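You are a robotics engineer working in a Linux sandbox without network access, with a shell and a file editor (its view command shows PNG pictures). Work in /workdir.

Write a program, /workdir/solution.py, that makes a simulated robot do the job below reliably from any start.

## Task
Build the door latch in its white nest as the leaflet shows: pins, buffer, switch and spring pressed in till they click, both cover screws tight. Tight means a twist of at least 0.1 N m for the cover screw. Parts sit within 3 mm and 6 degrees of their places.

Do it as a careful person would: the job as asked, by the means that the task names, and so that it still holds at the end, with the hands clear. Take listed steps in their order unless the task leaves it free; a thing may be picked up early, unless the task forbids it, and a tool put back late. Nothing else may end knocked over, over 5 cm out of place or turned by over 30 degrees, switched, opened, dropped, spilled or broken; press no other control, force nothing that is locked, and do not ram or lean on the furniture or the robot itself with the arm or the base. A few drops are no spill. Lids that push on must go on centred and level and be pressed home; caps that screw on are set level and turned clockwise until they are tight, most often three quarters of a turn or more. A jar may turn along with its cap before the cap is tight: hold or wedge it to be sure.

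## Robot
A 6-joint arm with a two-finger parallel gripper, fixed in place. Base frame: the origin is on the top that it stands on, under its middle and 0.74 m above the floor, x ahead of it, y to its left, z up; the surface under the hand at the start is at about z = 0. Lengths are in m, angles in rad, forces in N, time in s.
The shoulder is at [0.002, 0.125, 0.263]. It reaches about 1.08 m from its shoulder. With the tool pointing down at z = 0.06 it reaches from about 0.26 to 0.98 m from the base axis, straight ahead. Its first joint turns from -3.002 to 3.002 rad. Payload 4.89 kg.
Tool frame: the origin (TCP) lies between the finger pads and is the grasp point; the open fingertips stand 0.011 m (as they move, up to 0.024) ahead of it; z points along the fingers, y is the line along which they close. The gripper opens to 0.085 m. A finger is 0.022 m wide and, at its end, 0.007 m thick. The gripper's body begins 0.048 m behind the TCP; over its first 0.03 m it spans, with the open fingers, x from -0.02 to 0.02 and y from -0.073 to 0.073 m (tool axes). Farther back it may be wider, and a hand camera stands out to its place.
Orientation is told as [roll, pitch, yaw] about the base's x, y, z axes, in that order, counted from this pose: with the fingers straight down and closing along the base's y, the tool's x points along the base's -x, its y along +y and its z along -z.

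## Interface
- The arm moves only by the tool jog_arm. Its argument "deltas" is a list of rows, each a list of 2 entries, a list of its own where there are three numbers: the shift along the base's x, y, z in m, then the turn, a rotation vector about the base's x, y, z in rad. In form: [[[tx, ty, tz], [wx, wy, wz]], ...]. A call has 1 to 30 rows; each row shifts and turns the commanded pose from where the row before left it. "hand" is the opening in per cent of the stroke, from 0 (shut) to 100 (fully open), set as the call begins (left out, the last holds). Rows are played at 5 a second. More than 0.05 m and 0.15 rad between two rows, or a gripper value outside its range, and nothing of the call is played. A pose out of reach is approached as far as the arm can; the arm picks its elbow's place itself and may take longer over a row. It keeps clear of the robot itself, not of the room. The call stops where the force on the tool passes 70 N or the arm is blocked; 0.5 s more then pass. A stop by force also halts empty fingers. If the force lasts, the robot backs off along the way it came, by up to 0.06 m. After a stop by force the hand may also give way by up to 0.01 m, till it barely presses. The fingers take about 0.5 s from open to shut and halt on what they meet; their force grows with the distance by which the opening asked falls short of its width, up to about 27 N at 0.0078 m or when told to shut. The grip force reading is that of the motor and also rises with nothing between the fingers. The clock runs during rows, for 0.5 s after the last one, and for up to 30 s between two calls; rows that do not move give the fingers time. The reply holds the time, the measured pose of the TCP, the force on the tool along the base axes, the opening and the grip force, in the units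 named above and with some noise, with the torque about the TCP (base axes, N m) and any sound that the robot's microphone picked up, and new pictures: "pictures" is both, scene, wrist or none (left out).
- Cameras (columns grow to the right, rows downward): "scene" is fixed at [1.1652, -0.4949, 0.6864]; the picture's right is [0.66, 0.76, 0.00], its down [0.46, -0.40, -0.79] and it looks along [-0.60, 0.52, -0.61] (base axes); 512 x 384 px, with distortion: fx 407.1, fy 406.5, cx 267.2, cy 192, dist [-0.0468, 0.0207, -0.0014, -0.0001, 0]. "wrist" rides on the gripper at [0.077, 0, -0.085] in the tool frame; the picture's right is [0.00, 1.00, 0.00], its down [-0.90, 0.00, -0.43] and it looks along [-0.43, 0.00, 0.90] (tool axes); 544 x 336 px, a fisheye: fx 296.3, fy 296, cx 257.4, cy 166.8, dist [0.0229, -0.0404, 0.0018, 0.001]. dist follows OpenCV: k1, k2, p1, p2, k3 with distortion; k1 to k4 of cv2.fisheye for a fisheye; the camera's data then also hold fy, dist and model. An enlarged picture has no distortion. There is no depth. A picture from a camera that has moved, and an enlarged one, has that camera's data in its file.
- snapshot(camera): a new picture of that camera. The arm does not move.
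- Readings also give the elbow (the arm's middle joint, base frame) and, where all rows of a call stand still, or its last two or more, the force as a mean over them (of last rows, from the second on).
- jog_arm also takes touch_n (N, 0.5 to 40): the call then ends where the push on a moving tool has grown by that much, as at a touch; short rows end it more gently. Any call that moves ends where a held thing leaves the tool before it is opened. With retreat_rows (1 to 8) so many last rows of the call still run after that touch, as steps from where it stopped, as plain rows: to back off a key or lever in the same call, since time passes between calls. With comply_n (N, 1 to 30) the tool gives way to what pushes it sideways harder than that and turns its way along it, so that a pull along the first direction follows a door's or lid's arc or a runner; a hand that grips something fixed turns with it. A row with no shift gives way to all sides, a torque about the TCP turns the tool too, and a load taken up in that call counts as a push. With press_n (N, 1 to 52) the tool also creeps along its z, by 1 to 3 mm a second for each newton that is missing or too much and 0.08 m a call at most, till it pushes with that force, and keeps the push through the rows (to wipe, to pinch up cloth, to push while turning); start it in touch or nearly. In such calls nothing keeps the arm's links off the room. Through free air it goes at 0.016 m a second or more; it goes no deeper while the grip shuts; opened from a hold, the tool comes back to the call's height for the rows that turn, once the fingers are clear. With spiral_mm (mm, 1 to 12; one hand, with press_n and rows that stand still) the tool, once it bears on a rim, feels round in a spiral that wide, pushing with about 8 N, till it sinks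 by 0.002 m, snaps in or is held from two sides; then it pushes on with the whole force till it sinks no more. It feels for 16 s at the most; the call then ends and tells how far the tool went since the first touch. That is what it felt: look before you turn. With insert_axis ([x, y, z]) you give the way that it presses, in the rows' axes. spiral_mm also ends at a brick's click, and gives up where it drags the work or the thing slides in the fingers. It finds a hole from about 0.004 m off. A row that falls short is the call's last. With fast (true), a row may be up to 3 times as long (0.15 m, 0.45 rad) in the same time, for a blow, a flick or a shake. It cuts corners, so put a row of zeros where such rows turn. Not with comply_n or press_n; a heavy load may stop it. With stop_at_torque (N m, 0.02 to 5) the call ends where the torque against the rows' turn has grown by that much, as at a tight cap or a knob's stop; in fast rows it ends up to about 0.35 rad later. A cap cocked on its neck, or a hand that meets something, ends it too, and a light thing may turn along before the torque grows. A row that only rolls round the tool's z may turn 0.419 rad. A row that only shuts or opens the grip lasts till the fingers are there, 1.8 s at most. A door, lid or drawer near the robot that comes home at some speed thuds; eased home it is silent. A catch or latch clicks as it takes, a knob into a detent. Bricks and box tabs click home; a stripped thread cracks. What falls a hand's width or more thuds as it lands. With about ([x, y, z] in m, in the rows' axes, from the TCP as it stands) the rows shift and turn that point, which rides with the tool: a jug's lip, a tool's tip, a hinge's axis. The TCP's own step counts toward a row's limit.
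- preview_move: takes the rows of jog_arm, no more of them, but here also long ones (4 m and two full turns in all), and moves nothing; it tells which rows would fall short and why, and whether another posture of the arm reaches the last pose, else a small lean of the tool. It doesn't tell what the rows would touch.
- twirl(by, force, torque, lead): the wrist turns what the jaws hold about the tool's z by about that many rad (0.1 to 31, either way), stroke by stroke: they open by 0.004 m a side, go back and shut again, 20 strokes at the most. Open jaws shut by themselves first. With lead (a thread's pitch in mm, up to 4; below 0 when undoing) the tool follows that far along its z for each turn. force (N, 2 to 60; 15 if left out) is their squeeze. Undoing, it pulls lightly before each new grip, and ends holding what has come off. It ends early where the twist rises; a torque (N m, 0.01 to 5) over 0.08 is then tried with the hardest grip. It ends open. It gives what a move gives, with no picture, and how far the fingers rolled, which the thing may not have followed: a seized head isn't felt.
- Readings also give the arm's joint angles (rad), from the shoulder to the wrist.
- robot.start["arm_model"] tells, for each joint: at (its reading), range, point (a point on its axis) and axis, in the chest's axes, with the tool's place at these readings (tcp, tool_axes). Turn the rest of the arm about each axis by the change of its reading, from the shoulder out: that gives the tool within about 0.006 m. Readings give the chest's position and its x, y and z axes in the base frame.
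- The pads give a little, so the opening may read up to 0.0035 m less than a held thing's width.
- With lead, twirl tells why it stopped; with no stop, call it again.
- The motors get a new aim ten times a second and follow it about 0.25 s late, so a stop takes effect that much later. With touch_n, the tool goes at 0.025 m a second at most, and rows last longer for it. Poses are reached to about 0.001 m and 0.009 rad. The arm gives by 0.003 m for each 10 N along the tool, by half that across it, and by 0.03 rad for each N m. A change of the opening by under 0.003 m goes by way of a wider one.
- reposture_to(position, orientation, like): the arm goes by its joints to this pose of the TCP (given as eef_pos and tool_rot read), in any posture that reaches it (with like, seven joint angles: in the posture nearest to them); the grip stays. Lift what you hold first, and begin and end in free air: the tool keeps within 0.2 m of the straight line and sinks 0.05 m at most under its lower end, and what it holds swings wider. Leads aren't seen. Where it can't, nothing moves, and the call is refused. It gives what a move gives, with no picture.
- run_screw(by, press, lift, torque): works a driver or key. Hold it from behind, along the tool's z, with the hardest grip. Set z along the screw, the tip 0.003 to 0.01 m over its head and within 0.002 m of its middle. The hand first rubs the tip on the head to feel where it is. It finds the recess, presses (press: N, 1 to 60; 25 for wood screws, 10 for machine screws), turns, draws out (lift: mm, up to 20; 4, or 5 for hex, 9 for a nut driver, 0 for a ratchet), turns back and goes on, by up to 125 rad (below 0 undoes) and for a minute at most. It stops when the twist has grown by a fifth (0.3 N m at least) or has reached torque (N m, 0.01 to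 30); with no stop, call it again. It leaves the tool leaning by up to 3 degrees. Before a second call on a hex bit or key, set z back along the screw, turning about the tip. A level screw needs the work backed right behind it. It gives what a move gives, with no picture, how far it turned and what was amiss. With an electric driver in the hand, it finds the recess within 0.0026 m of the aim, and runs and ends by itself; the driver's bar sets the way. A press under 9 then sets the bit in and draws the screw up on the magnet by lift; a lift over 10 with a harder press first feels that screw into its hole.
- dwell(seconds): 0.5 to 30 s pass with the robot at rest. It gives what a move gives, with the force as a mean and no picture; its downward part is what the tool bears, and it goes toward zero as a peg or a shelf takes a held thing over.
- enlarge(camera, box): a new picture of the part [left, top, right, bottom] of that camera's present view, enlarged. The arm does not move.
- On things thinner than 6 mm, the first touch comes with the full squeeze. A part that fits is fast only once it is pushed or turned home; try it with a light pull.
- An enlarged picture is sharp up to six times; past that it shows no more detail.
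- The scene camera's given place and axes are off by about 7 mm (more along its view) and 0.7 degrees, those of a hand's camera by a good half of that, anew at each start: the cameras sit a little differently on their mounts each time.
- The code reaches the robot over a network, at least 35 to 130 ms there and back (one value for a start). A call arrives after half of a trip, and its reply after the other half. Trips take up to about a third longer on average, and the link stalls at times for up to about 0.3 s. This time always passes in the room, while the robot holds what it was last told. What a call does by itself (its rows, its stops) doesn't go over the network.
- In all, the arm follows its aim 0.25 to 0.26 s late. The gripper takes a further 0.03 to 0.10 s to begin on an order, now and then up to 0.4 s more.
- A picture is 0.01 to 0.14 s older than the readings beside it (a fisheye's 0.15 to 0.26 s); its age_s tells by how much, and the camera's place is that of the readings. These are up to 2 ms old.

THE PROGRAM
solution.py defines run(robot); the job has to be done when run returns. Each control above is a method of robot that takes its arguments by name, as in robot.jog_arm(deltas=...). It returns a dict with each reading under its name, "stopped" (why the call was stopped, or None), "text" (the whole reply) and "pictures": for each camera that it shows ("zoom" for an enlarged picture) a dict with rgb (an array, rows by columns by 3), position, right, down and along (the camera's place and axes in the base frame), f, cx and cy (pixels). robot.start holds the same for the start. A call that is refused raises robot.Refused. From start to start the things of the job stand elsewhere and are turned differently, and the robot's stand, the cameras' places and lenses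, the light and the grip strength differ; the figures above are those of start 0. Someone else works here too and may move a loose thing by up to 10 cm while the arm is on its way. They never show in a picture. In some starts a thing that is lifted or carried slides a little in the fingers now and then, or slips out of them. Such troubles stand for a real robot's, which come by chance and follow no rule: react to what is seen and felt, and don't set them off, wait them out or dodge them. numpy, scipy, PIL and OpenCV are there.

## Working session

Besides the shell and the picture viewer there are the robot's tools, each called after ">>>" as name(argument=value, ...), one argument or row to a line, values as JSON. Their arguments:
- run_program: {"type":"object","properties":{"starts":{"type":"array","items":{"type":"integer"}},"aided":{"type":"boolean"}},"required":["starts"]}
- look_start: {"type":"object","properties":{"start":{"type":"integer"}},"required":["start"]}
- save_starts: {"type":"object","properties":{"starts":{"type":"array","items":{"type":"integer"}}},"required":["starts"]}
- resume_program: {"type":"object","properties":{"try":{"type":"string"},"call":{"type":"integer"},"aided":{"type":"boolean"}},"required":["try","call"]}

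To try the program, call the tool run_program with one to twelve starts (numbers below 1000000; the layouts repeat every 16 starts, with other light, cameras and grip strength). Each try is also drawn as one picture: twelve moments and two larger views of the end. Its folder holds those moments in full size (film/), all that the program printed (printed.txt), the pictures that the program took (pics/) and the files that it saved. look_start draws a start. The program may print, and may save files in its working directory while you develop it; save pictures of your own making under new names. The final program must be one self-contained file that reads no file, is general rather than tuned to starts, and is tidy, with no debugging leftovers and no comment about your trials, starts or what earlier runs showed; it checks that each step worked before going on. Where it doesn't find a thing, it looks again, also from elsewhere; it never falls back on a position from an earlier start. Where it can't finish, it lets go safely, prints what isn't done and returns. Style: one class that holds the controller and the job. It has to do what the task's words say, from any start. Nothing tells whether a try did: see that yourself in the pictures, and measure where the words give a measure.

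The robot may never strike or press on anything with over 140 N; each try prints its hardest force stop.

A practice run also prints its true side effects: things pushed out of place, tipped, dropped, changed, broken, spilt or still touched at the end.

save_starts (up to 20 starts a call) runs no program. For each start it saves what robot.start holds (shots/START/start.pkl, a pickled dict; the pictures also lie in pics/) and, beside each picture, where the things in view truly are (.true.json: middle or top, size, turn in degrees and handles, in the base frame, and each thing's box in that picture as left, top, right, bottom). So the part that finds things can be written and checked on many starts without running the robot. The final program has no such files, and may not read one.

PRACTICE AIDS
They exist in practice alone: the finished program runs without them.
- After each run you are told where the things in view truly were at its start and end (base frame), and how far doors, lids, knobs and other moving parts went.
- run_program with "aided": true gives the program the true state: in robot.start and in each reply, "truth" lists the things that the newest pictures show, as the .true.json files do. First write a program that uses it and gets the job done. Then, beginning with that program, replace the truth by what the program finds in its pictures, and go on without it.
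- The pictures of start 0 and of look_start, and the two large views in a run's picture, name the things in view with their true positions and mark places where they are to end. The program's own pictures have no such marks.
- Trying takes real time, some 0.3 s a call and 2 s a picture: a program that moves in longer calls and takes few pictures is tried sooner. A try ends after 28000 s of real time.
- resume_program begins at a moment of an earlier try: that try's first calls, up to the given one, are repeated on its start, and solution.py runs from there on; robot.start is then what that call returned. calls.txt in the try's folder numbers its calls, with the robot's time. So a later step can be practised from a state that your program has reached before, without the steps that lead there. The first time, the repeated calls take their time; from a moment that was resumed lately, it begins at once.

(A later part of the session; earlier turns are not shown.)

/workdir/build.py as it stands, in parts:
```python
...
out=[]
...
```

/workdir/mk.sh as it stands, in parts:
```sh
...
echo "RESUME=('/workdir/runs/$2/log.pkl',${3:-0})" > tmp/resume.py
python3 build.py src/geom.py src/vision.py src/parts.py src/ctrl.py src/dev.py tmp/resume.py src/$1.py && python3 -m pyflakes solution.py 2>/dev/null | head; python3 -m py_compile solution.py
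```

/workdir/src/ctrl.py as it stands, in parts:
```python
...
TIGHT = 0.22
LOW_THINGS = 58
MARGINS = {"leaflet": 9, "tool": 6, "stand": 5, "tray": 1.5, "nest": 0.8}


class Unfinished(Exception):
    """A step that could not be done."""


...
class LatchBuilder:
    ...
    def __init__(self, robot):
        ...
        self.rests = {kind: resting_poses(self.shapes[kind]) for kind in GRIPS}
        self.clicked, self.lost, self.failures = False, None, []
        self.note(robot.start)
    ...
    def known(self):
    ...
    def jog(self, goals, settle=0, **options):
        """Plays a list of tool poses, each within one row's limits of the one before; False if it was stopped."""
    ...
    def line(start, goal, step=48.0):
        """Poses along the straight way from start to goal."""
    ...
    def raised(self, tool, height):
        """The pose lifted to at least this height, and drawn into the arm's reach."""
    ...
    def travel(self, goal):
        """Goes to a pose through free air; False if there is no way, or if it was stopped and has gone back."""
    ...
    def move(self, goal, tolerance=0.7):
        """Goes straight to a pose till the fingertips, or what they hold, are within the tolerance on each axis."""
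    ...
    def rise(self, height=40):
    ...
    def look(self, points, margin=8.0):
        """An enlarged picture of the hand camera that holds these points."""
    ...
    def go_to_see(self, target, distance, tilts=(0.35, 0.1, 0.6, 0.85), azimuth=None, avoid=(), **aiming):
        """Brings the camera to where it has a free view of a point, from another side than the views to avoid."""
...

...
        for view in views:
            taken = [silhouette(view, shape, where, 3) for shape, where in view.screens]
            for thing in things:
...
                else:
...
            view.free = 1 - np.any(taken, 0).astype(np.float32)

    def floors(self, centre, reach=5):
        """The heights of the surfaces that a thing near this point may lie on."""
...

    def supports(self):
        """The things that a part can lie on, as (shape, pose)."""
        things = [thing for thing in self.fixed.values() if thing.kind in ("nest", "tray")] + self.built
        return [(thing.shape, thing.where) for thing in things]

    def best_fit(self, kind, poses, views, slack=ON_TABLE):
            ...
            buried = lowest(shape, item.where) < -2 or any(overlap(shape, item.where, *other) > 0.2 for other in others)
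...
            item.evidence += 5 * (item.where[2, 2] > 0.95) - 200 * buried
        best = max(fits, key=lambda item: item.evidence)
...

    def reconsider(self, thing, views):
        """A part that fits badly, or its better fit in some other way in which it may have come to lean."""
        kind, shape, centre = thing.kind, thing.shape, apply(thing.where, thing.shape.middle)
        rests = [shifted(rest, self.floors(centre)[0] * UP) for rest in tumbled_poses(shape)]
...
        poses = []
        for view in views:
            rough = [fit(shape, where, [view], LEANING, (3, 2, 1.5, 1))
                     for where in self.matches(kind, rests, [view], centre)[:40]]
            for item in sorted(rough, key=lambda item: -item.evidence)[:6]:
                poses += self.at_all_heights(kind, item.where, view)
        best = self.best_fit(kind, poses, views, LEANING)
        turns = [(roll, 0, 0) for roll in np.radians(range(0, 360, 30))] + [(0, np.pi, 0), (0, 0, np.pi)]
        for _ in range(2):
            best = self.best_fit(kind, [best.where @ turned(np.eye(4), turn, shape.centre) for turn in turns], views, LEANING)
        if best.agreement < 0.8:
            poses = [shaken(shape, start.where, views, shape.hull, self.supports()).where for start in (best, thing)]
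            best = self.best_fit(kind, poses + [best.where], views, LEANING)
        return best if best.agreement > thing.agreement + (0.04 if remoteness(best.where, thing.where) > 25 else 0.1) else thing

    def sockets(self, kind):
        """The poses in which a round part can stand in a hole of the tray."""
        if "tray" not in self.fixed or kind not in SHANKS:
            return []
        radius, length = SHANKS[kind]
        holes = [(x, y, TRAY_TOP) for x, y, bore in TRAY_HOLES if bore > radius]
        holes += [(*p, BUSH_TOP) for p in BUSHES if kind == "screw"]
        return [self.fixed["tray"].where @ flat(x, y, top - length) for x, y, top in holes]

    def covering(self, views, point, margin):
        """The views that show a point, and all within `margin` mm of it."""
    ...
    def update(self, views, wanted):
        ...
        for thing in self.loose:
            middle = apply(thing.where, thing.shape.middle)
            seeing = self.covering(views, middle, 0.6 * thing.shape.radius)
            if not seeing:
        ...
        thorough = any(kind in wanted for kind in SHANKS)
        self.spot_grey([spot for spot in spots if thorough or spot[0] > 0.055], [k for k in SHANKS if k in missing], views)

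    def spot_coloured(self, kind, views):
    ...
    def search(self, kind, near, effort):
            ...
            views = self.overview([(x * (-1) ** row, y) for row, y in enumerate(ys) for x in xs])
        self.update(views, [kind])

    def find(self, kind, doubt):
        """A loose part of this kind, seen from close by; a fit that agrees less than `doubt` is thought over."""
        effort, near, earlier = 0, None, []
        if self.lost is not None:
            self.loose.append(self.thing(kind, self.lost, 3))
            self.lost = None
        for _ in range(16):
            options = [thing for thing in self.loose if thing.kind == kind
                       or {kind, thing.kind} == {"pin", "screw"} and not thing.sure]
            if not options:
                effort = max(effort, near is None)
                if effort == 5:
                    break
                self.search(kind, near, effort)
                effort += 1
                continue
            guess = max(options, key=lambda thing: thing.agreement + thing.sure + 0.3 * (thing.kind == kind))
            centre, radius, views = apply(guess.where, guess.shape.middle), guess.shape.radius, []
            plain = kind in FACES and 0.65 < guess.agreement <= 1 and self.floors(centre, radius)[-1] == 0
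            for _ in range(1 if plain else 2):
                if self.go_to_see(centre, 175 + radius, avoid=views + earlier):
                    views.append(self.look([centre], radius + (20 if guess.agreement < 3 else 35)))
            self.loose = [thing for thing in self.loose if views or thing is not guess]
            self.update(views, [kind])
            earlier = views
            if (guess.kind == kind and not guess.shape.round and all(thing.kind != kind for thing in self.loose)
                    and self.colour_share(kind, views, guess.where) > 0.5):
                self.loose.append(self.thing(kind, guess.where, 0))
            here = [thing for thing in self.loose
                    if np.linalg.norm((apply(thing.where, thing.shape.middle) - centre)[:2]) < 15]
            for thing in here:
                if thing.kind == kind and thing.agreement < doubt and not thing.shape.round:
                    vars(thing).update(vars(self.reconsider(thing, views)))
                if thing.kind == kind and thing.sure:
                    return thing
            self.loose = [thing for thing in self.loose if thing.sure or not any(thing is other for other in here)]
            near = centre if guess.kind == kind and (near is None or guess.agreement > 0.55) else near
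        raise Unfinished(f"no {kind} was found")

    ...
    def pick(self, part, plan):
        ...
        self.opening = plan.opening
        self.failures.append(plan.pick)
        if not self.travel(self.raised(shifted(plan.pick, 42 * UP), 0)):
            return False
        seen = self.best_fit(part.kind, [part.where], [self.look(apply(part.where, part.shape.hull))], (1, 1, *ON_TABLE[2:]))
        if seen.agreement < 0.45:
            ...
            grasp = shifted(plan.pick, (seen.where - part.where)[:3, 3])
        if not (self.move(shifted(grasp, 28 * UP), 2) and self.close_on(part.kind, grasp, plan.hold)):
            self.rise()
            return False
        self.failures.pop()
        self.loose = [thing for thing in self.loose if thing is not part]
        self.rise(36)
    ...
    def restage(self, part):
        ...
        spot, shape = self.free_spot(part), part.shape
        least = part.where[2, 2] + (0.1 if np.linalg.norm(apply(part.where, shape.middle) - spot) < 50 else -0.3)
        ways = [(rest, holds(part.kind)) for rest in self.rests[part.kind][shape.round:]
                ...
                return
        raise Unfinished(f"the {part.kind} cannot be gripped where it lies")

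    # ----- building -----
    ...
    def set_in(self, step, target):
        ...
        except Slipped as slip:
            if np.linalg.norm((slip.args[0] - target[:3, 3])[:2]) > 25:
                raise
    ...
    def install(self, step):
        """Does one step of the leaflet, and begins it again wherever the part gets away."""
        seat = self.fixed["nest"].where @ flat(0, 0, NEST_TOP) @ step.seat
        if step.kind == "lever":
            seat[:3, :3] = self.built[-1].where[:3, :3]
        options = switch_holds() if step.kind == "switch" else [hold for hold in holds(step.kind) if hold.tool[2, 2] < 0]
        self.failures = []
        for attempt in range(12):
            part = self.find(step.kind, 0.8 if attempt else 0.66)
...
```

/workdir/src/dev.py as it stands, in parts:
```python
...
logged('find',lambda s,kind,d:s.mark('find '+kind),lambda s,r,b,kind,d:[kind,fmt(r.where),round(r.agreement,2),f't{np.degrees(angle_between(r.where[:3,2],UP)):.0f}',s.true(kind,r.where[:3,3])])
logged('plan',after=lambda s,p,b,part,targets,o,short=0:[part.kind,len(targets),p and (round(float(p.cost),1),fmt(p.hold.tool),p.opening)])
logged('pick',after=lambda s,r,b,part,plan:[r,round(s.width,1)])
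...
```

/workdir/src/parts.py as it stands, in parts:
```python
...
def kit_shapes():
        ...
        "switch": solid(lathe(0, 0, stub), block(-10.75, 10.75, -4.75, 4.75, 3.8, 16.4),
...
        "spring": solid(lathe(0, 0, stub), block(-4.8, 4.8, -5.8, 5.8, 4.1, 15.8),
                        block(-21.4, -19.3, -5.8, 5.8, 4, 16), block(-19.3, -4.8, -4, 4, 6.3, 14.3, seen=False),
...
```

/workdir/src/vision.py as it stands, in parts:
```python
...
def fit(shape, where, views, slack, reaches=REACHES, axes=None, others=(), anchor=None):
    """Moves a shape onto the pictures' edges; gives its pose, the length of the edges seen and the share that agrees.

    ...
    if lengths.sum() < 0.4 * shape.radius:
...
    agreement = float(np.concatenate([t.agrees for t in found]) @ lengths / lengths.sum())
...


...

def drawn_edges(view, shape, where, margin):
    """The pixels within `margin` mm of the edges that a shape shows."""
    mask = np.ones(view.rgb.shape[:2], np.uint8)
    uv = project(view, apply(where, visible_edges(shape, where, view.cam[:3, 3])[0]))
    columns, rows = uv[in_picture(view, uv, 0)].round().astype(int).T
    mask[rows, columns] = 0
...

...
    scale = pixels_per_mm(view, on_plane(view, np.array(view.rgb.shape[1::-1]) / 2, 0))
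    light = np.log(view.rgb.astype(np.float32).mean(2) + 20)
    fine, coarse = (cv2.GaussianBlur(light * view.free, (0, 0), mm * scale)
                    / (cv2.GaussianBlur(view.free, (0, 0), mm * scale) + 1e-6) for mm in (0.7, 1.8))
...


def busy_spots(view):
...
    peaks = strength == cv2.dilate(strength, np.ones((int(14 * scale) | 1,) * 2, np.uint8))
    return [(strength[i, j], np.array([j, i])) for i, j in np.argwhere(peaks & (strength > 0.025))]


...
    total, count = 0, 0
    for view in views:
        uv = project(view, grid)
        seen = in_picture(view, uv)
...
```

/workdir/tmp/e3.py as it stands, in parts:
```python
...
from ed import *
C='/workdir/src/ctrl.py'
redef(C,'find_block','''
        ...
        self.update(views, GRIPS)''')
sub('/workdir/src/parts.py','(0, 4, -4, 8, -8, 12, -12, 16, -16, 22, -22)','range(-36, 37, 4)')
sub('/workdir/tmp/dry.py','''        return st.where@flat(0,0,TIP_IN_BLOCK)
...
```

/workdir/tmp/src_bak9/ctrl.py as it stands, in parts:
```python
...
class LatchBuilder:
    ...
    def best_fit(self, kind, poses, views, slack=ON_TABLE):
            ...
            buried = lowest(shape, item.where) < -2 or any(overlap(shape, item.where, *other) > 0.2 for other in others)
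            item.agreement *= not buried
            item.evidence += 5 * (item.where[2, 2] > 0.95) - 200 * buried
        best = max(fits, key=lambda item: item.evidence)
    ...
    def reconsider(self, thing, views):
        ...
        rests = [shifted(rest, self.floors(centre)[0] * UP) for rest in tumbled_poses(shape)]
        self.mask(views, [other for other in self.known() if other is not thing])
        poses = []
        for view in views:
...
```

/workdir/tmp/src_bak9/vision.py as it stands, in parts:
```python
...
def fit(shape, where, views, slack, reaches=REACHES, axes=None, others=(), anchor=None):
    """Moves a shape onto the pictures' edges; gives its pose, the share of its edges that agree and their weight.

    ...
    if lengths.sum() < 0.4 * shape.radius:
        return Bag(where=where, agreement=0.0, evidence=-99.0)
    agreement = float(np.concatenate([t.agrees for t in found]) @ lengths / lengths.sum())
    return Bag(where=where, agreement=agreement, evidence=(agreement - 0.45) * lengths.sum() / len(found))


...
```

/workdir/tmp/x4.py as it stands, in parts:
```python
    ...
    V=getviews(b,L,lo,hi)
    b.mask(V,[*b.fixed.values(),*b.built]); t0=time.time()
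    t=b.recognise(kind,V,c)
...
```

View /workdir/tmp/a.png

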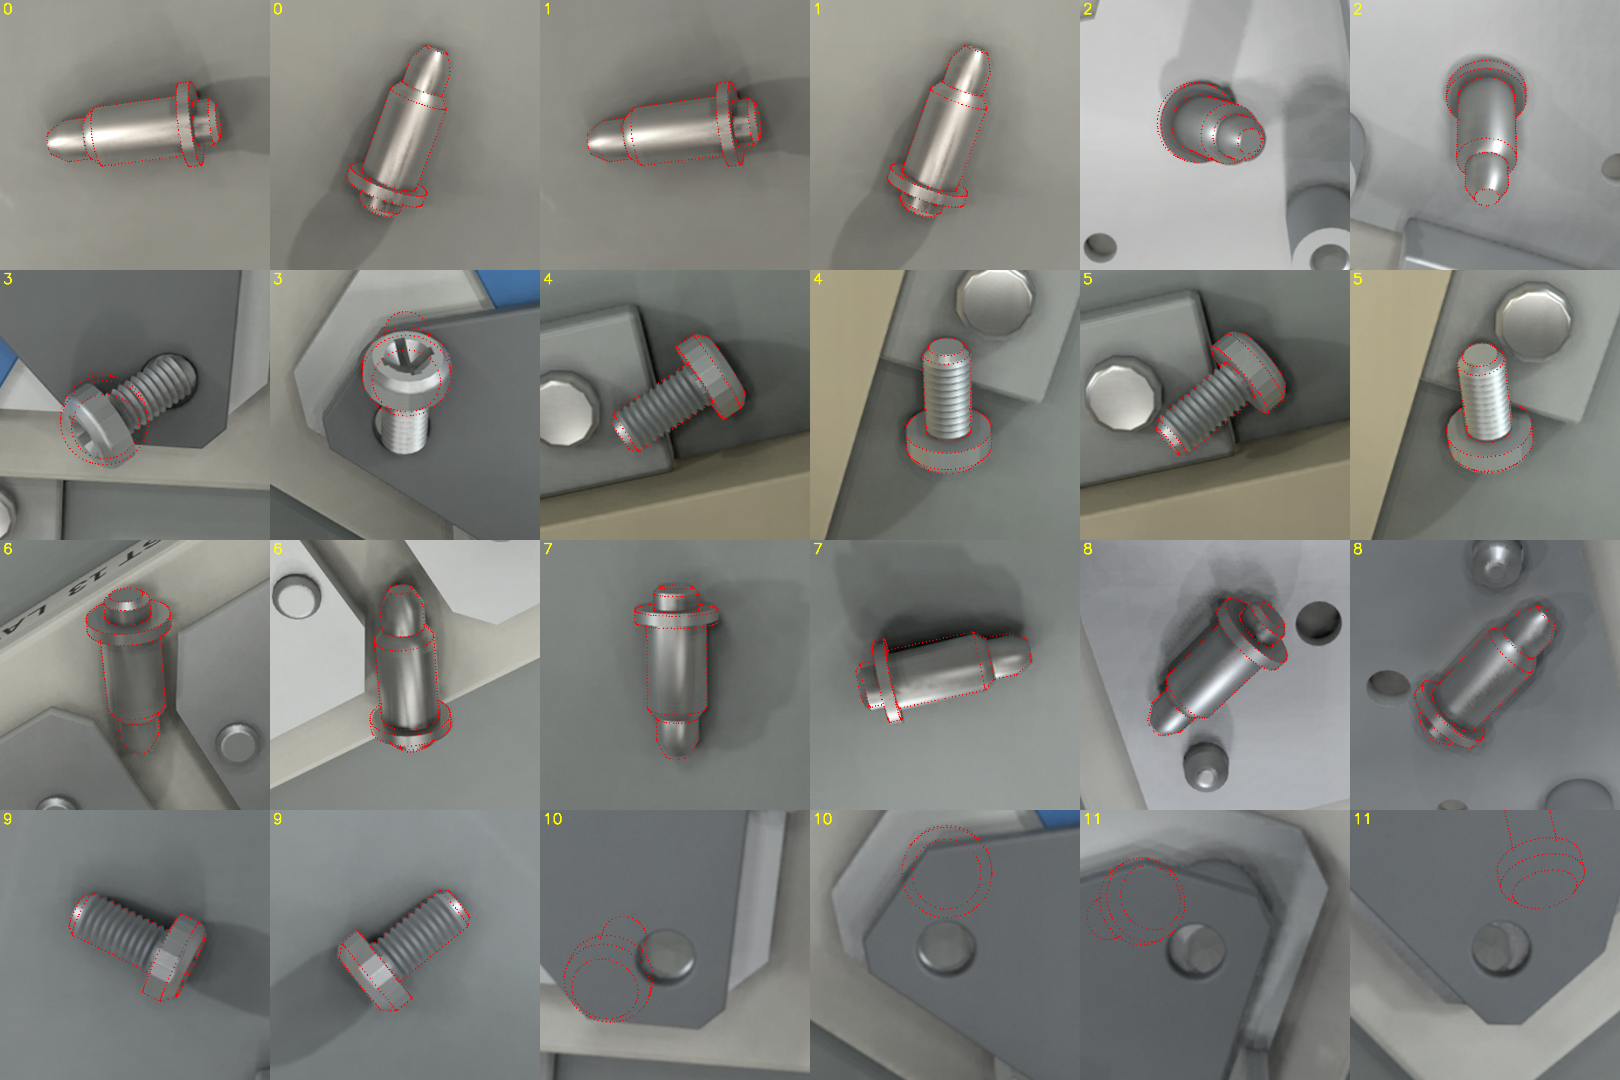

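```bash
cd /workdir && cat tmp/ed.py && diff -rq src tmp/src_bak9; cat > tmp/e1.py <<'E'
import sys; sys.path.insert(0,'tmp')
from ed import *
sub('src/vision.py','''        return Bag(where=where, agreement=0.0, evidence=-99.0)
''','''        return Bag(where=where, agreement=0.0, length=0.0, evidence=-99.0)
''')
sub('src/vision.py','''    return Bag(where=where, agreement=agreement, evidence=(agreement - 0.45) * lengths.sum() / len(found))
''','''    length = lengths.sum() / len(found)
    return Bag(where=where, agreement=agreement, length=length, evidence=(agreement - 0.45) * length)
''')
sub('src/vision.py','''gives its pose, the share of its edges that agree and their weight.''','''gives its pose, the length of the edges seen and the share that agrees.''')
redef('src/vision.py','busy_spots','''def fine_detail(view):
    """The fine detail in the free part of a picture, of which shadows have little, and the picture's scale."""
    scale = pixels_per_mm(view, on_plane(view, np.array(view.rgb.shape[1::-1]) / 2, 0))
    light = np.log(view.rgb.astype(np.float32).mean(2) + 20)
    fine, coarse = (cv2.GaussianBlur(light * view.free, (0, 0), mm * scale)
                    / (cv2.GaussianBlur(view.free, (0, 0), mm * scale) + 1e-6) for mm in (0.7, 1.8))
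    return np.abs(fine - coarse) * view.free, scale


def busy_spots(view):
    """The small places with much detail, as (strength, pixel)."""
    detail, scale = fine_detail(view)
    strength = np.sqrt(cv2.GaussianBlur(detail ** 2, (0, 0), 3.5 * scale))
    peaks = strength == cv2.dilate(strength, np.ones((int(14 * scale) | 1,) * 2, np.uint8))
    return [(strength[i, j], np.array([j, i])) for i, j in np.argwhere(peaks & (strength > 0.025))]


def busiest_place(views, centre, span, radius):
    """The place, up to `span` from the centre, that has most detail within a radius of it."""
    grid = plan_grid(flat(centre[0], centre[1], 15), span + radius, span + radius, 1)
    total, count = 0, 0
    for view in views:
        uv = project(view, grid)
        seen = in_picture(view, uv)
        total, count = total + np.interp(sample(fine_detail(view)[0], uv), (0.008, 0.025), (0, 1)) * seen, count + seen
    busy = cv2.GaussianBlur(total / np.maximum(count, 1), (0, 0), radius / 2.5)
    return grid.reshape(-1, 3)[np.argmax(busy * (np.linalg.norm((grid - centre)[..., :2], axis=2) < span))]
''')
redef('src/ctrl.py','mask','''    def mask(self, views, things, margin=3.5):
        """Takes these things and the fingers out of the pictures' free parts; of those to lie on, only the edges."""
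        for view in views:
            taken = [silhouette(view, shape, where, 3) for shape, where in view.screens]
            for thing in things:
                if thing.kind in ("nest", "tray") or thing.kind in FACES and any(thing is t for t in self.built):
                    taken.append(drawn_edges(view, thing.shape, thing.where, margin))
                else:
                    taken.append(silhouette(view, thing.shape, thing.where, margin - 0.5 + MARGINS.get(thing.kind, 0)))
            view.free = 1 - np.any(taken, 0).astype(np.float32)
''')
sub('src/ctrl.py','''            item.agreement *= not buried
''','''            item.agreement *= (not buried) * min(1, item.length / (4 * shape.radius))
''')
sub('src/ctrl.py','''        self.mask(views, [other for other in self.known() if other is not thing])
''','''        self.mask(views, [*self.fixed.values(), *self.built, *(t for t in self.loose if t.agreement > 0.62 and t is not thing)], 1.2)
''')
sub('src/parts.py','''                        block(-1.8, 3.8, -11.7, -4.75, 7.9, 13.4),
                        *[block(x - 1.4, x + 1.4, 4.75, 8.9, 8.7, 9.5) for x in (-7, 0, 7)], spacing=0.7),''','''                        block(-1.8, 3.8, -11.7, -4.75, 7.9, 13.4), spacing=0.7),''')
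E
python3 tmp/e1.py && export OMP_NUM_THREADS=1 OPENBLAS_NUM_THREADS=1 && sed -i 's/b.mask(V,\[\*b.fixed.values(),\*b.built\]); t0/b.mask(V,[*b.fixed.values(),*b.built]); b.rests={k:resting_poses(b.shapes[k]) for k in GRIPS}; t0/' tmp/x5.py && time python3 tmp/x5.py "[2,3,10,11,12,13,14,15,16,17,18,19]"
```

```text
def sub(path,*pairs):
    s=open(path).read()
    for a,b in zip(pairs[::2],pairs[1::2]):
        assert s.count(a)==1,(s.count(a),a)
        s=s.replace(a,b)
    open(path,'w').write(s)
def redef(path,name,text):
    import re
    s=open(path).read()
    m=re.search(r'^( *)def '+name+r'\(.*?\n(?=\n+(?:\1(?:def |@|# -)|[A-Za-z#@]))',s+'\n\nX',re.S|re.M)
    assert m,name
    s=s[:m.start()]+text.strip('\n')+('\n' if text.strip() else '')+s[m.end()+(0 if text.strip() else 1):]
    open(path,'w').write(s)
2 040_start68 pin [627.  83.  37.] | a0.41 e-0 [625.4  87.3  34.7] t0 | a0.87 e55 [626.6  83.3  35.5] t24 1 14
3 040_start65 screw [504. 193.  49.] | a0.32 e9 [504.1 188.2  37.4] t10 | a0.65 e8 [504.4 190.1  42.3] t154 2 30
10 040_start70 screw [602. 248.  40.] | a0.21 e-6 [604.8 241.6  32.4] t131 | a0.43 e10 [606.1 239.8  37.3] t5 2 28
11 040_start73 screw [448. 298.  40.] | a0.38 e8 [443.5 287.7  34.7] t6 | a0.38 e8 [443.5 287.7  34.7] t6 2 26
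12 040_start70 pawl [158. 249.   8.] | a0.64 e48 [157.8 248.2   7.9] t0 | a0.64 e48 [157.8 248.2   7.9] t0 2 17
13 040_start65 switch [551.  66.   9.] | a0.79 e56 [551.   65.8   8.2] t90 | a0.94 e82 [551.   66.    6.9] t90 2 8
14 040_start73 switch [513. 390.   9.] | a0.90 e77 [512.7 390.5   8.2] t90 | a0.90 e77 [512.7 390.5   8.2] t90 2 8
15 040_start66 frame [491. 190.  42.] | a0.40 e-43 [491.4 189.9  28.2] t161 | a0.83 e468 [491.2 189.7  41.2] t10 8 50
16 040_start67 frame [489. 199.  27.] | a0.67 e174 [488.5 205.9   8.5] t159 | a0.84 e476 [488.4 199.1  26.1] t21 7 51
17 040_start72 frame [ 309. -606.   24.] | a0.41 e-31 [ 305.7 -605.7    4.8] t163 | a0.87 e549 [ 308.9 -605.7   23.5] t18 7 50
18 040_start71 cover [729. 224.  14.] | a0.46 e3 [728.5 222.9  13.3] t140 | a0.72 e139 [729.  223.7  12.9] t141 3 33
19 040_start74 cover [191. 586.  51.] | a0.02 e-210 [145.2 629.   80.8] t90 | a0.45 e0 [162.2 621.8  25.2] t70 7 41
real	6m43.644s
user	6m39.615s
sys	0m0.650s
```

View /workdir/tmp/a.png

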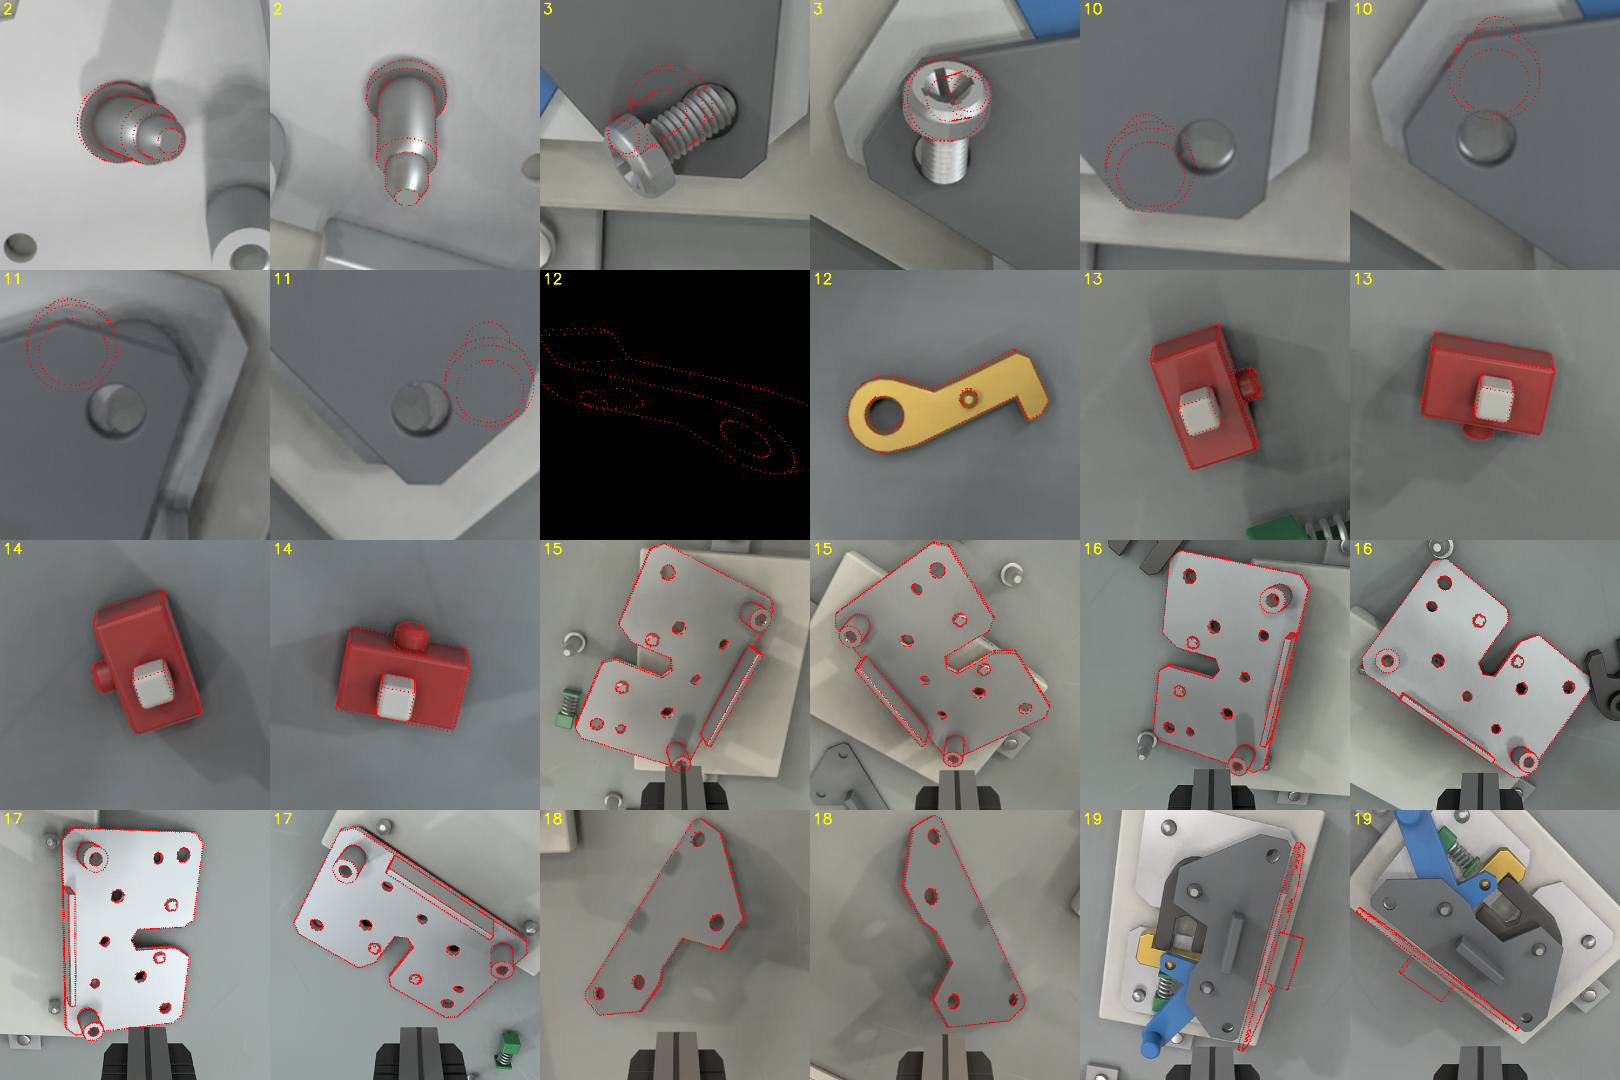

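```bash
cd /workdir && export OMP_NUM_THREADS=1 OPENBLAS_NUM_THREADS=1 && cat > tmp/x6.py <<'E'
from cases import *
for i,b,s in cases('set1',[3]):
    V,kind,c=s['V'],s['kind'],s['c']; b.loose=[]; shape=b.shapes[kind]
    print([t.kind for t in b.built], b.floors(c), b.floors(c,15))
    poses=[shifted(p,c-apply(p,shape.middle)) for p in spun(pose(turn=(0,np.radians(64),0)),24)]
    t=b.best_fit(kind,poses,V,LEANING); print(tell(b,t),[round(overlap(shape,t.where,*o),2) for o in b.supports()])
    b.mask(V,[*b.fixed.values(),*b.built],1.2)
    centre=np.array([504.1,188.2,37.4])
    for floor in b.floors(centre):
        rests=[shifted(rest,floor*UP) for rest in tumbled_poses(shape)]
        for v in V:
            M=b.matches(kind,rests,[v],centre)
            d=[(k,round(np.degrees(angle_between(m[:3,2],t.where[:3,2]))),round(np.linalg.norm(project(v,apply(m,shape.middle))-project(v,c))/9,1)) for k,m in enumerate(M) if angle_between(m[:3,2],t.where[:3,2])<0.4]
            print(floor,len(M),d[:6])
    ims=[]
    for v in V:
        ims.append(overlay(v,[(shape,t.where,(255,0,0))],c,20)); w=Bag(**vars(v)); w.rgb=(v.rgb*(0.4+0.6*v.free[...,None])).astype(np.uint8); ims.append(overlay(w,[],c,20))
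    show(ims,'tmp/a.png',4,300)
for i,b,s in cases('set1',[19]):
    print([t.kind for t in b.built])
    seat=b.fixed['nest'].where@flat(0,0,NEST_TOP)@STEPS[9].seat
    print(tell(b,b.best_fit('cover',[seat],s['V'])),[round(overlap(b.shapes['cover'],seat,*o),2) for o in b.supports()])
E
python3 tmp/x6.py
```

```text
['frame', 'pin', 'pin', 'buffer', 'switch', 'spring', 'claw', 'pawl', 'lever', 'cover', 'screw'] [24.  45.9] [20.1 24.  45.9]
a0.87 e34 [504.1 192.8  47.7] t63 [np.float64(0.0), np.float64(0.0), np.float64(0.0), np.float64(0.0), np.float64(0.0), np.float64(0.0), np.float64(0.0), np.float64(0.0), np.float64(0.0), np.float64(0.0), np.float64(0.0), np.float64(0.02), np.float64(0.0)]
24.0 86 []
24.0 86 [(15, 22, np.float64(5.1)), (52, 21, np.float64(4.9)), (78, 11, np.float64(11.4))]
45.9 86 [(2, 1, np.float64(0.1)), (4, 3, np.float64(0.0)), (9, 4, np.float64(0.7)), (34, 10, np.float64(0.7)), (39, 23, np.float64(0.0)), (42, 7, np.float64(0.6))]
45.9 86 [(31, 10, np.float64(3.2)), (35, 10, np.float64(3.1)), (42, 13, np.float64(12.1)), (49, 19, np.float64(7.2)), (50, 15, np.float64(7.3)), (52, 20, np.float64(3.7))]
['frame', 'pin', 'pin', 'buffer', 'switch', 'spring', 'claw', 'pawl', 'lever']
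a0.80 e225 [191.2 586.5  51.3] t0 [np.float64(0.0), np.float64(0.0), np.float64(0.0), np.float64(0.01), np.float64(0.01), np.float64(0.0), np.float64(0.0), np.float64(0.0), np.float64(0.0), np.float64(0.0), np.float64(0.0)]
```

View /workdir/tmp/a.png

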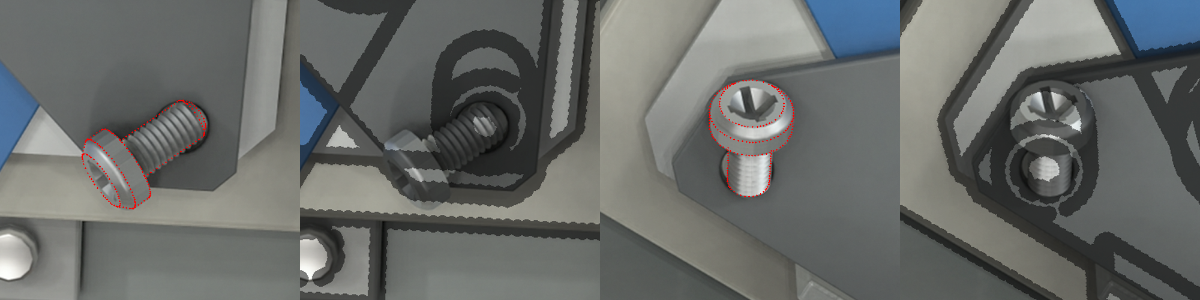

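```bash
cd /workdir && cat > tmp/e2.py <<'E'
import sys; sys.path.insert(0,'tmp')
from ed import *
sub('src/vision.py','''def drawn_edges(view, shape, where, margin):
    """The pixels within `margin` mm of the edges that a shape shows."""''','''def drawn_edges(view, shape, where, margin, others):
    """The pixels within `margin` mm of the edges that a shape shows among the others."""''',
'visible_edges(shape, where, view.cam[:3, 3])[0]))\n    columns','visible_edges(shape, where, view.cam[:3, 3], others)[0]))\n    columns')
sub('src/ctrl.py','''                    taken.append(drawn_edges(view, thing.shape, thing.where, margin))
''','''                    taken.append(drawn_edges(view, thing.shape, thing.where, margin, self.supports(thing)))
''','''    def supports(self):
        """The things that a part can lie on, as (shape, pose)."""
        things = [thing for thing in self.fixed.values() if thing.kind in ("nest", "tray")] + self.built
        return [(thing.shape, thing.where) for thing in things]
''','''    def supports(self, without=None):
        """The things that a part can lie on, as (shape, pose)."""
        things = [thing for thing in self.fixed.values() if thing.kind in ("nest", "tray")] + self.built
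        return [(thing.shape, thing.where) for thing in things if thing is not without]

    def on_nest(self, point):
        return bool(np.all(np.abs(apply(inv(self.fixed["nest"].where), point)[:2]) < (78, 55)))

    def seat(self, step):
        """The pose in which a step's part is to end; the lever's follows the pawl, whose peg it takes."""
        seat = self.fixed["nest"].where @ flat(0, 0, NEST_TOP) @ step.seat
        if step.kind == "lever":
            seat[:3, :3] = self.built[-1].where[:3, :3]
        return seat
''','''        seat = self.fixed["nest"].where @ flat(0, 0, NEST_TOP) @ step.seat
        if step.kind == "lever":
            seat[:3, :3] = self.built[-1].where[:3, :3]
        options =''','''        seat = self.seat(step)
        options =''')
redef('src/ctrl.py','reconsider','''    def reconsider(self, thing, views):
        """A part that fits badly, or its better fit in some other way in which it may have come to lean."""
        kind, shape, centre = thing.kind, thing.shape, middle_of(thing)
        certain = [other for other in self.loose if other.agreement > CERTAIN and other is not thing]
        self.mask(views, [*self.fixed.values(), *self.built, *certain], 1.2)
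        floors, poses = self.floors(centre), self.sockets(kind)
        for view, floor in itertools.product(views, {floors[0], floors[-1]}):
            rests = [shifted(rest, floor * UP) for rest in tumbled_poses(shape)]
            rough = [fit(shape, where, [view], LEANING, (3, 2, 1.5, 1))
                     for where in self.matches(kind, rests, [view], centre)[:40]]
            for item in sorted(rough, key=lambda item: -item.evidence)[:6]:
                poses += self.at_all_heights(kind, item.where, view)
        best = self.best_fit(kind, poses, views, LEANING)
        turns = [(roll, 0, 0) for roll in np.radians(range(0, 360, 30))] + [(0, np.pi, 0), (0, 0, np.pi)]
        for _ in range(2):
            poses = [best.where @ turned(np.eye(4), turn, shape.centre) for turn in turns]
            best = self.best_fit(kind, poses, views, LEANING)
        if best.agreement < 0.8:
            poses = [shaken(shape, start.where, views, shape.hull, self.supports()).where for start in (best, thing)]
            best = self.best_fit(kind, poses + [best.where], views, LEANING)
        best.sure &= best.agreement > CERTAIN or not shape.round
        gain = 0.04 if remoteness(best.where, thing.where) > 25 else 0.1
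        return best if best.agreement > thing.agreement + gain and best.sure >= thing.sure else thing
''')
redef('src/ctrl.py','sockets','''    def sockets(self, kind):
        """The poses in which a part can stand in a hole of the tray or, if it is due, on its own guide."""
        poses = [self.seat(step) for step in STEPS[len(self.built):][:1] if step.kind == kind]
        if "tray" in self.fixed and kind in SHANKS:
            radius, length = SHANKS[kind]
            holes = [(x, y, TRAY_TOP) for x, y, bore in TRAY_HOLES if bore > radius]
            holes += [(*p, BUSH_TOP) for p in BUSHES if kind == "screw"]
            poses += [self.fixed["tray"].where @ flat(x, y, top - length) for x, y, top in holes]
        return poses
''')
sub('src/ctrl.py','''        self.spot_grey([spot for spot in spots if thorough or spot[0] > 0.055], [k for k in SHANKS if k in missing], views)
''','''        spots = [(strength, centre) for strength, centre in spots
                 if thorough or strength > 0.055 and not self.on_nest(centre)]
        self.spot_grey(spots, [kind for kind in SHANKS if kind in missing], views)
''','''        self.update(views, [kind])

    def find(''','''        self.update(views, [kind])
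        if views and effort < 2 and kind in FACES and all(thing.kind != kind for thing in self.loose):
            self.mask(views, [thing for thing in self.known() if thing.agreement > CERTAIN or thing.kind not in SHANKS])
            self.suspect(kind, busiest_place(views, centre, 120, self.shapes[kind].radius))

    def suspect(self, kind, centre):
        """Notes a part of this kind at a place where there is something that has not been made out."""
        self.loose.append(self.thing(kind, pose(centre - self.shapes[kind].middle), 0))

    def examine(self, guess, kind, doubt, earlier):
        """Looks closely, from other sides than before, at what may be a part of this kind; gives it, or None.

        A fit that agrees less than `doubt` is thought over."""
        centre, radius, views = middle_of(guess), guess.shape.radius, []
        plain = kind in FACES and 0.65 < guess.agreement <= 1 and self.floors(centre, radius)[-1] == 0
        for _ in range(1 if plain else 2):
            if self.go_to_see(centre, 175 + radius, avoid=views + earlier):
                views.append(self.look([centre], radius + (20 if 0 < guess.agreement <= 1 else 35)))
        earlier[:] = views
        self.loose = [thing for thing in self.loose if views or thing is not guess]
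        self.update(views, [kind])

        def here():
            return [thing for thing in self.loose if np.linalg.norm((middle_of(thing) - centre)[:2]) < 15]

        if kind in SHANKS:
            vague = all(thing.kind != kind and thing.agreement < CERTAIN for thing in here()) and (
                here() or guess.agreement > 1)
        else:
            vague = all(thing.kind != kind for thing in self.loose)
        if vague and self.colour_share(kind, views, guess.where) > 0.5:
            self.suspect(kind, middle_of(here()[0]) if kind in SHANKS and here() else centre)
        for thing in here():
            if thing.kind == kind and thing.agreement < doubt:
                vars(thing).update(vars(self.reconsider(thing, views)))
            if thing.kind == kind and thing.sure and not self.given_up(thing):
                self.loose = [other for other in self.loose if other is thing or not self.phantom(other, thing)]
                return thing
        refuted = [thing for thing in here() if thing.kind == kind or not thing.sure]
        self.loose = [thing for thing in self.loose if not any(thing is other for other in refuted)]
        return None

    def phantom(self, thing, part):
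        """Whether a doubtful small thing is explained by a part that has been made out, or by the latch."""
        gap = np.linalg.norm((apply(part.where, part.shape.cloud) - middle_of(thing))[:, :2], axis=1).min()
        return thing.kind in SHANKS and thing.agreement < CERTAIN and (gap < 4 or self.on_nest(middle_of(thing)))

    def given_up(self, part):
        """Whether the fingers have failed too often to get hold of a part at this place."""
        return sum(np.linalg.norm(middle_of(part) - place) < 6 for place in self.misses) > 4

    def find(''')
redef('src/ctrl.py','find','''    def find(self, kind, doubt):
        """A loose part of this kind, seen from close by; one that lies on the nest comes first."""
        effort, near, earlier, refuted = 0, None, [], []
        if self.lost is not None:
            self.loose.append(self.thing(kind, self.lost, 3))
            self.lost = None

        def promise(thing):
            return thing.agreement + thing.sure + 0.3 * (thing.kind == kind) + 1.5 * self.on_nest(middle_of(thing))

        def worth_a_look(thing):
            looks = sum(np.linalg.norm((middle_of(thing) - place)[:2]) < 10 for place in refuted)
            return looks < 2 and (thing.kind == kind or {kind, thing.kind} == {"pin", "screw"} and not thing.sure)

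        while len(refuted) < 24:
            options = list(filter(worth_a_look, self.loose))
            if options:
                guess = max(options, key=promise)
                part = self.examine(guess, kind, doubt, earlier)
                if part:
                    return part
                refuted.append(middle_of(guess))
                near = middle_of(guess) if guess.kind == kind and (near is None or guess.agreement > 0.55) else near
            else:
                effort = max(effort, near is None)
                if effort == 5:
                    break
                self.search(kind, near, effort)
                effort += 1
        raise Unfinished(f"no {kind} was found that could be gripped")
''')
sub('src/ctrl.py','''LOW_THINGS = 58
''','''LOW_THINGS = 58
CERTAIN = 0.62
''','''class Unfinished(Exception):''','''def middle_of(thing):
    return apply(thing.where, thing.shape.middle)


class Unfinished(Exception):''',
'self.clicked, self.lost, self.failures = False, None, []','self.clicked, self.lost, self.failures, self.misses = False, None, [], []',
'''        self.failures = []
        for attempt''','''        self.failures, self.misses = [], []
        for attempt''',
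'''        raise Unfinished(f"the {part.kind} cannot be gripped where it lies")
''','''        self.misses += [middle_of(part)] * 2
''',
'''        self.failures.append(plan.pick)
        if not self.travel(self.raised(shifted(plan.pick, 42 * UP), 0)):''','''        self.failures.append(plan.pick)
        self.misses.append(middle_of(part))
        back = unit(UP - plan.pick[2, 1] * plan.pick[:3, 1])
        if not self.travel(self.raised(shifted(plan.pick, 42 * back), 0)):''',
'self.move(shifted(grasp, 28 * UP), 2)','self.move(shifted(grasp, 28 * back), 2)',
'''            self.rise()
            return False
        self.failures.pop()
''','''            self.jog(self.line(self.tool, self.raised(shifted(self.tool, 40 * back), 0), 12), settle=2)
            return False
        self.failures.pop()
        self.misses.pop()
''',
'[:2]) > 25:','[:2]) > 70:',
'''            middle = apply(thing.where, thing.shape.middle)
            seeing''','''            middle = middle_of(thing)
            seeing''',
'np.linalg.norm(apply(part.where, shape.middle) - spot) < 50','np.linalg.norm(middle_of(part) - spot) < 50')
sub('src/dev.py',"logged('plan',","logged('examine',after=lambda s,r,b,guess,kind,*a:[guess.kind,round(guess.agreement,2),middle_of(guess).round(),'->',r and round(r.agreement,2)])\nlogged('plan',")
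E
python3 tmp/e2.py && ./mk.sh x_drop && export OMP_NUM_THREADS=1 OPENBLAS_NUM_THREADS=1 && cat > tmp/x7.py <<'E'
import sys; sys.path.insert(0,'tmp')
from rep import *
for run,lo,hi,kind,near,true in [('040_start66',44,48,'frame',(482,176),(491,190)),('040_start67',66,70,'frame',(504,243),(489,199)),('040_start72',46,50,'frame',(287,-634),(309,-606)),('040_start75',44,48,'frame',(247,-642),(283,-701)),('040_start71',576,583,'cover',(667,170),(729,224)),('040_start74',688,695,'cover',(198,580),(191,586))]:
    L=rl(run); M=max(m for m in L['marks'] if m<=lo+2); b,L=restore(run,M); V=getviews(b,L,lo,hi)
    b.update(V,[kind]); w=world(b)
    b.mask(V,[t for t in b.known() if t.agreement>0.62 or t.kind not in SHANKS])
    print(run,len(V),busiest_place(V,np.r_[near,0],120,b.shapes[kind].radius)[:2]-true,w[-150:],flush=True)
E
(python3 tmp/x7.py > tmp/o1.txt 2>&1 &) ; python3 tmp/x5.py "[3,10,11,19]"; cat tmp/o1.txt
```

```text
3 040_start65 screw [504. 193.  49.] | a0.36 e10 [504.5 188.3  37.2] t9 | a0.90 e36 [504.1 192.8  47.7] t63 2 28
10 040_start70 screw [602. 248.  40.] | a0.21 e-6 [604.8 241.6  32.4] t131 | a0.43 e10 [606.1 239.8  37.3] t5 2 38
11 040_start73 screw [448. 298.  40.] | a0.38 e8 [443.5 287.7  34.7] t6 | a0.38 e8 [443.5 287.7  34.7] t6 2 34
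19 040_start74 cover [191. 586.  51.] | a0.80 e225 [191.2 586.5  51.3] t0 | a0.80 e225 [191.2 586.5  51.3] t0 7 60
040_start66 2 [ 1.81 29.81] 3@484,354 pin:0.72@619,148 buffer:0.90@701,68 screw:0.58@664,334 spring:0.75!@545,113(t12) pin:0.77!@486,121 screw:0.67@603,60(t77) screw:0.30@510,156
040_start67 2 [-61.19 -25.19] 0.49@474,183(t180) screw:0.50@509,176(t180) screw:0.37@412,232 screw:0.39@420,153 screw:0.43@427,139(t77) buffer:0.89@582,399 screw:0.69@585,357(t180)
040_start72 2 [-13.19  -5.19] :0.36@321,-556(t180) screw:0.42@327,-619(t180) screw:0.32@313,-606 screw:0.32@337,-555 pin:0.52@383,-500 screw:0.37@296,-538(t131) screw:0.46@284,-554
040_start75 2 [18.81 -8.19]  buffer:0.75@293,-530 screw:0.36@201,-520(t180) screw:0.65@145,-548(t180) screw:0.42@219,-705(t131) screw:0.39@329,-702(t77) screw:0.30@295,-743(t131)
040_start71 2 [-11.07   8.93] .60@972,111(t180) buffer:0.52@1300,-112 screw:0.56@628,-19(t77) screw:0.34@674,235 screw:0.44@752,201(t77) screw:0.38@759,176 screw:0.35@739,222(t131)
040_start74 2 [47.93 61.93] screw:0.36@291,67(t77) screw:0.81@368,713 screw:0.62@450,620(t77)
```

```bash
cd /workdir && export OMP_NUM_THREADS=1 OPENBLAS_NUM_THREADS=1 && cat > tmp/x8.py <<'E'
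import sys; sys.path.insert(0,'tmp')
from rep import *
ims=[]
for run,lo,hi,kind,near,true in [('040_start66',44,48,'frame',(482,176),(491,190)),('040_start67',66,70,'frame',(504,243),(489,199))]:
    L=rl(run); M=max(m for m in L['marks'] if m<=lo+2); b,L=restore(run,M); V=getviews(b,L,lo,hi)
    b.update(V,[kind])
    b.mask(V,[t for t in b.known() if t.agreement>0.62 or t.kind not in SHANKS])
    for v in V:
        ims.append((v.rgb*(0.4+0.6*v.free[...,None])).astype(np.uint8)); ims.append(np.repeat((np.interp(fine_detail(v)[0],(0.008,0.025),(0,255))).astype(np.uint8)[...,None],3,2))
show(ims,'tmp/a.png',4,350)
E
python3 tmp/x8.py
```

```text
(no output)
```

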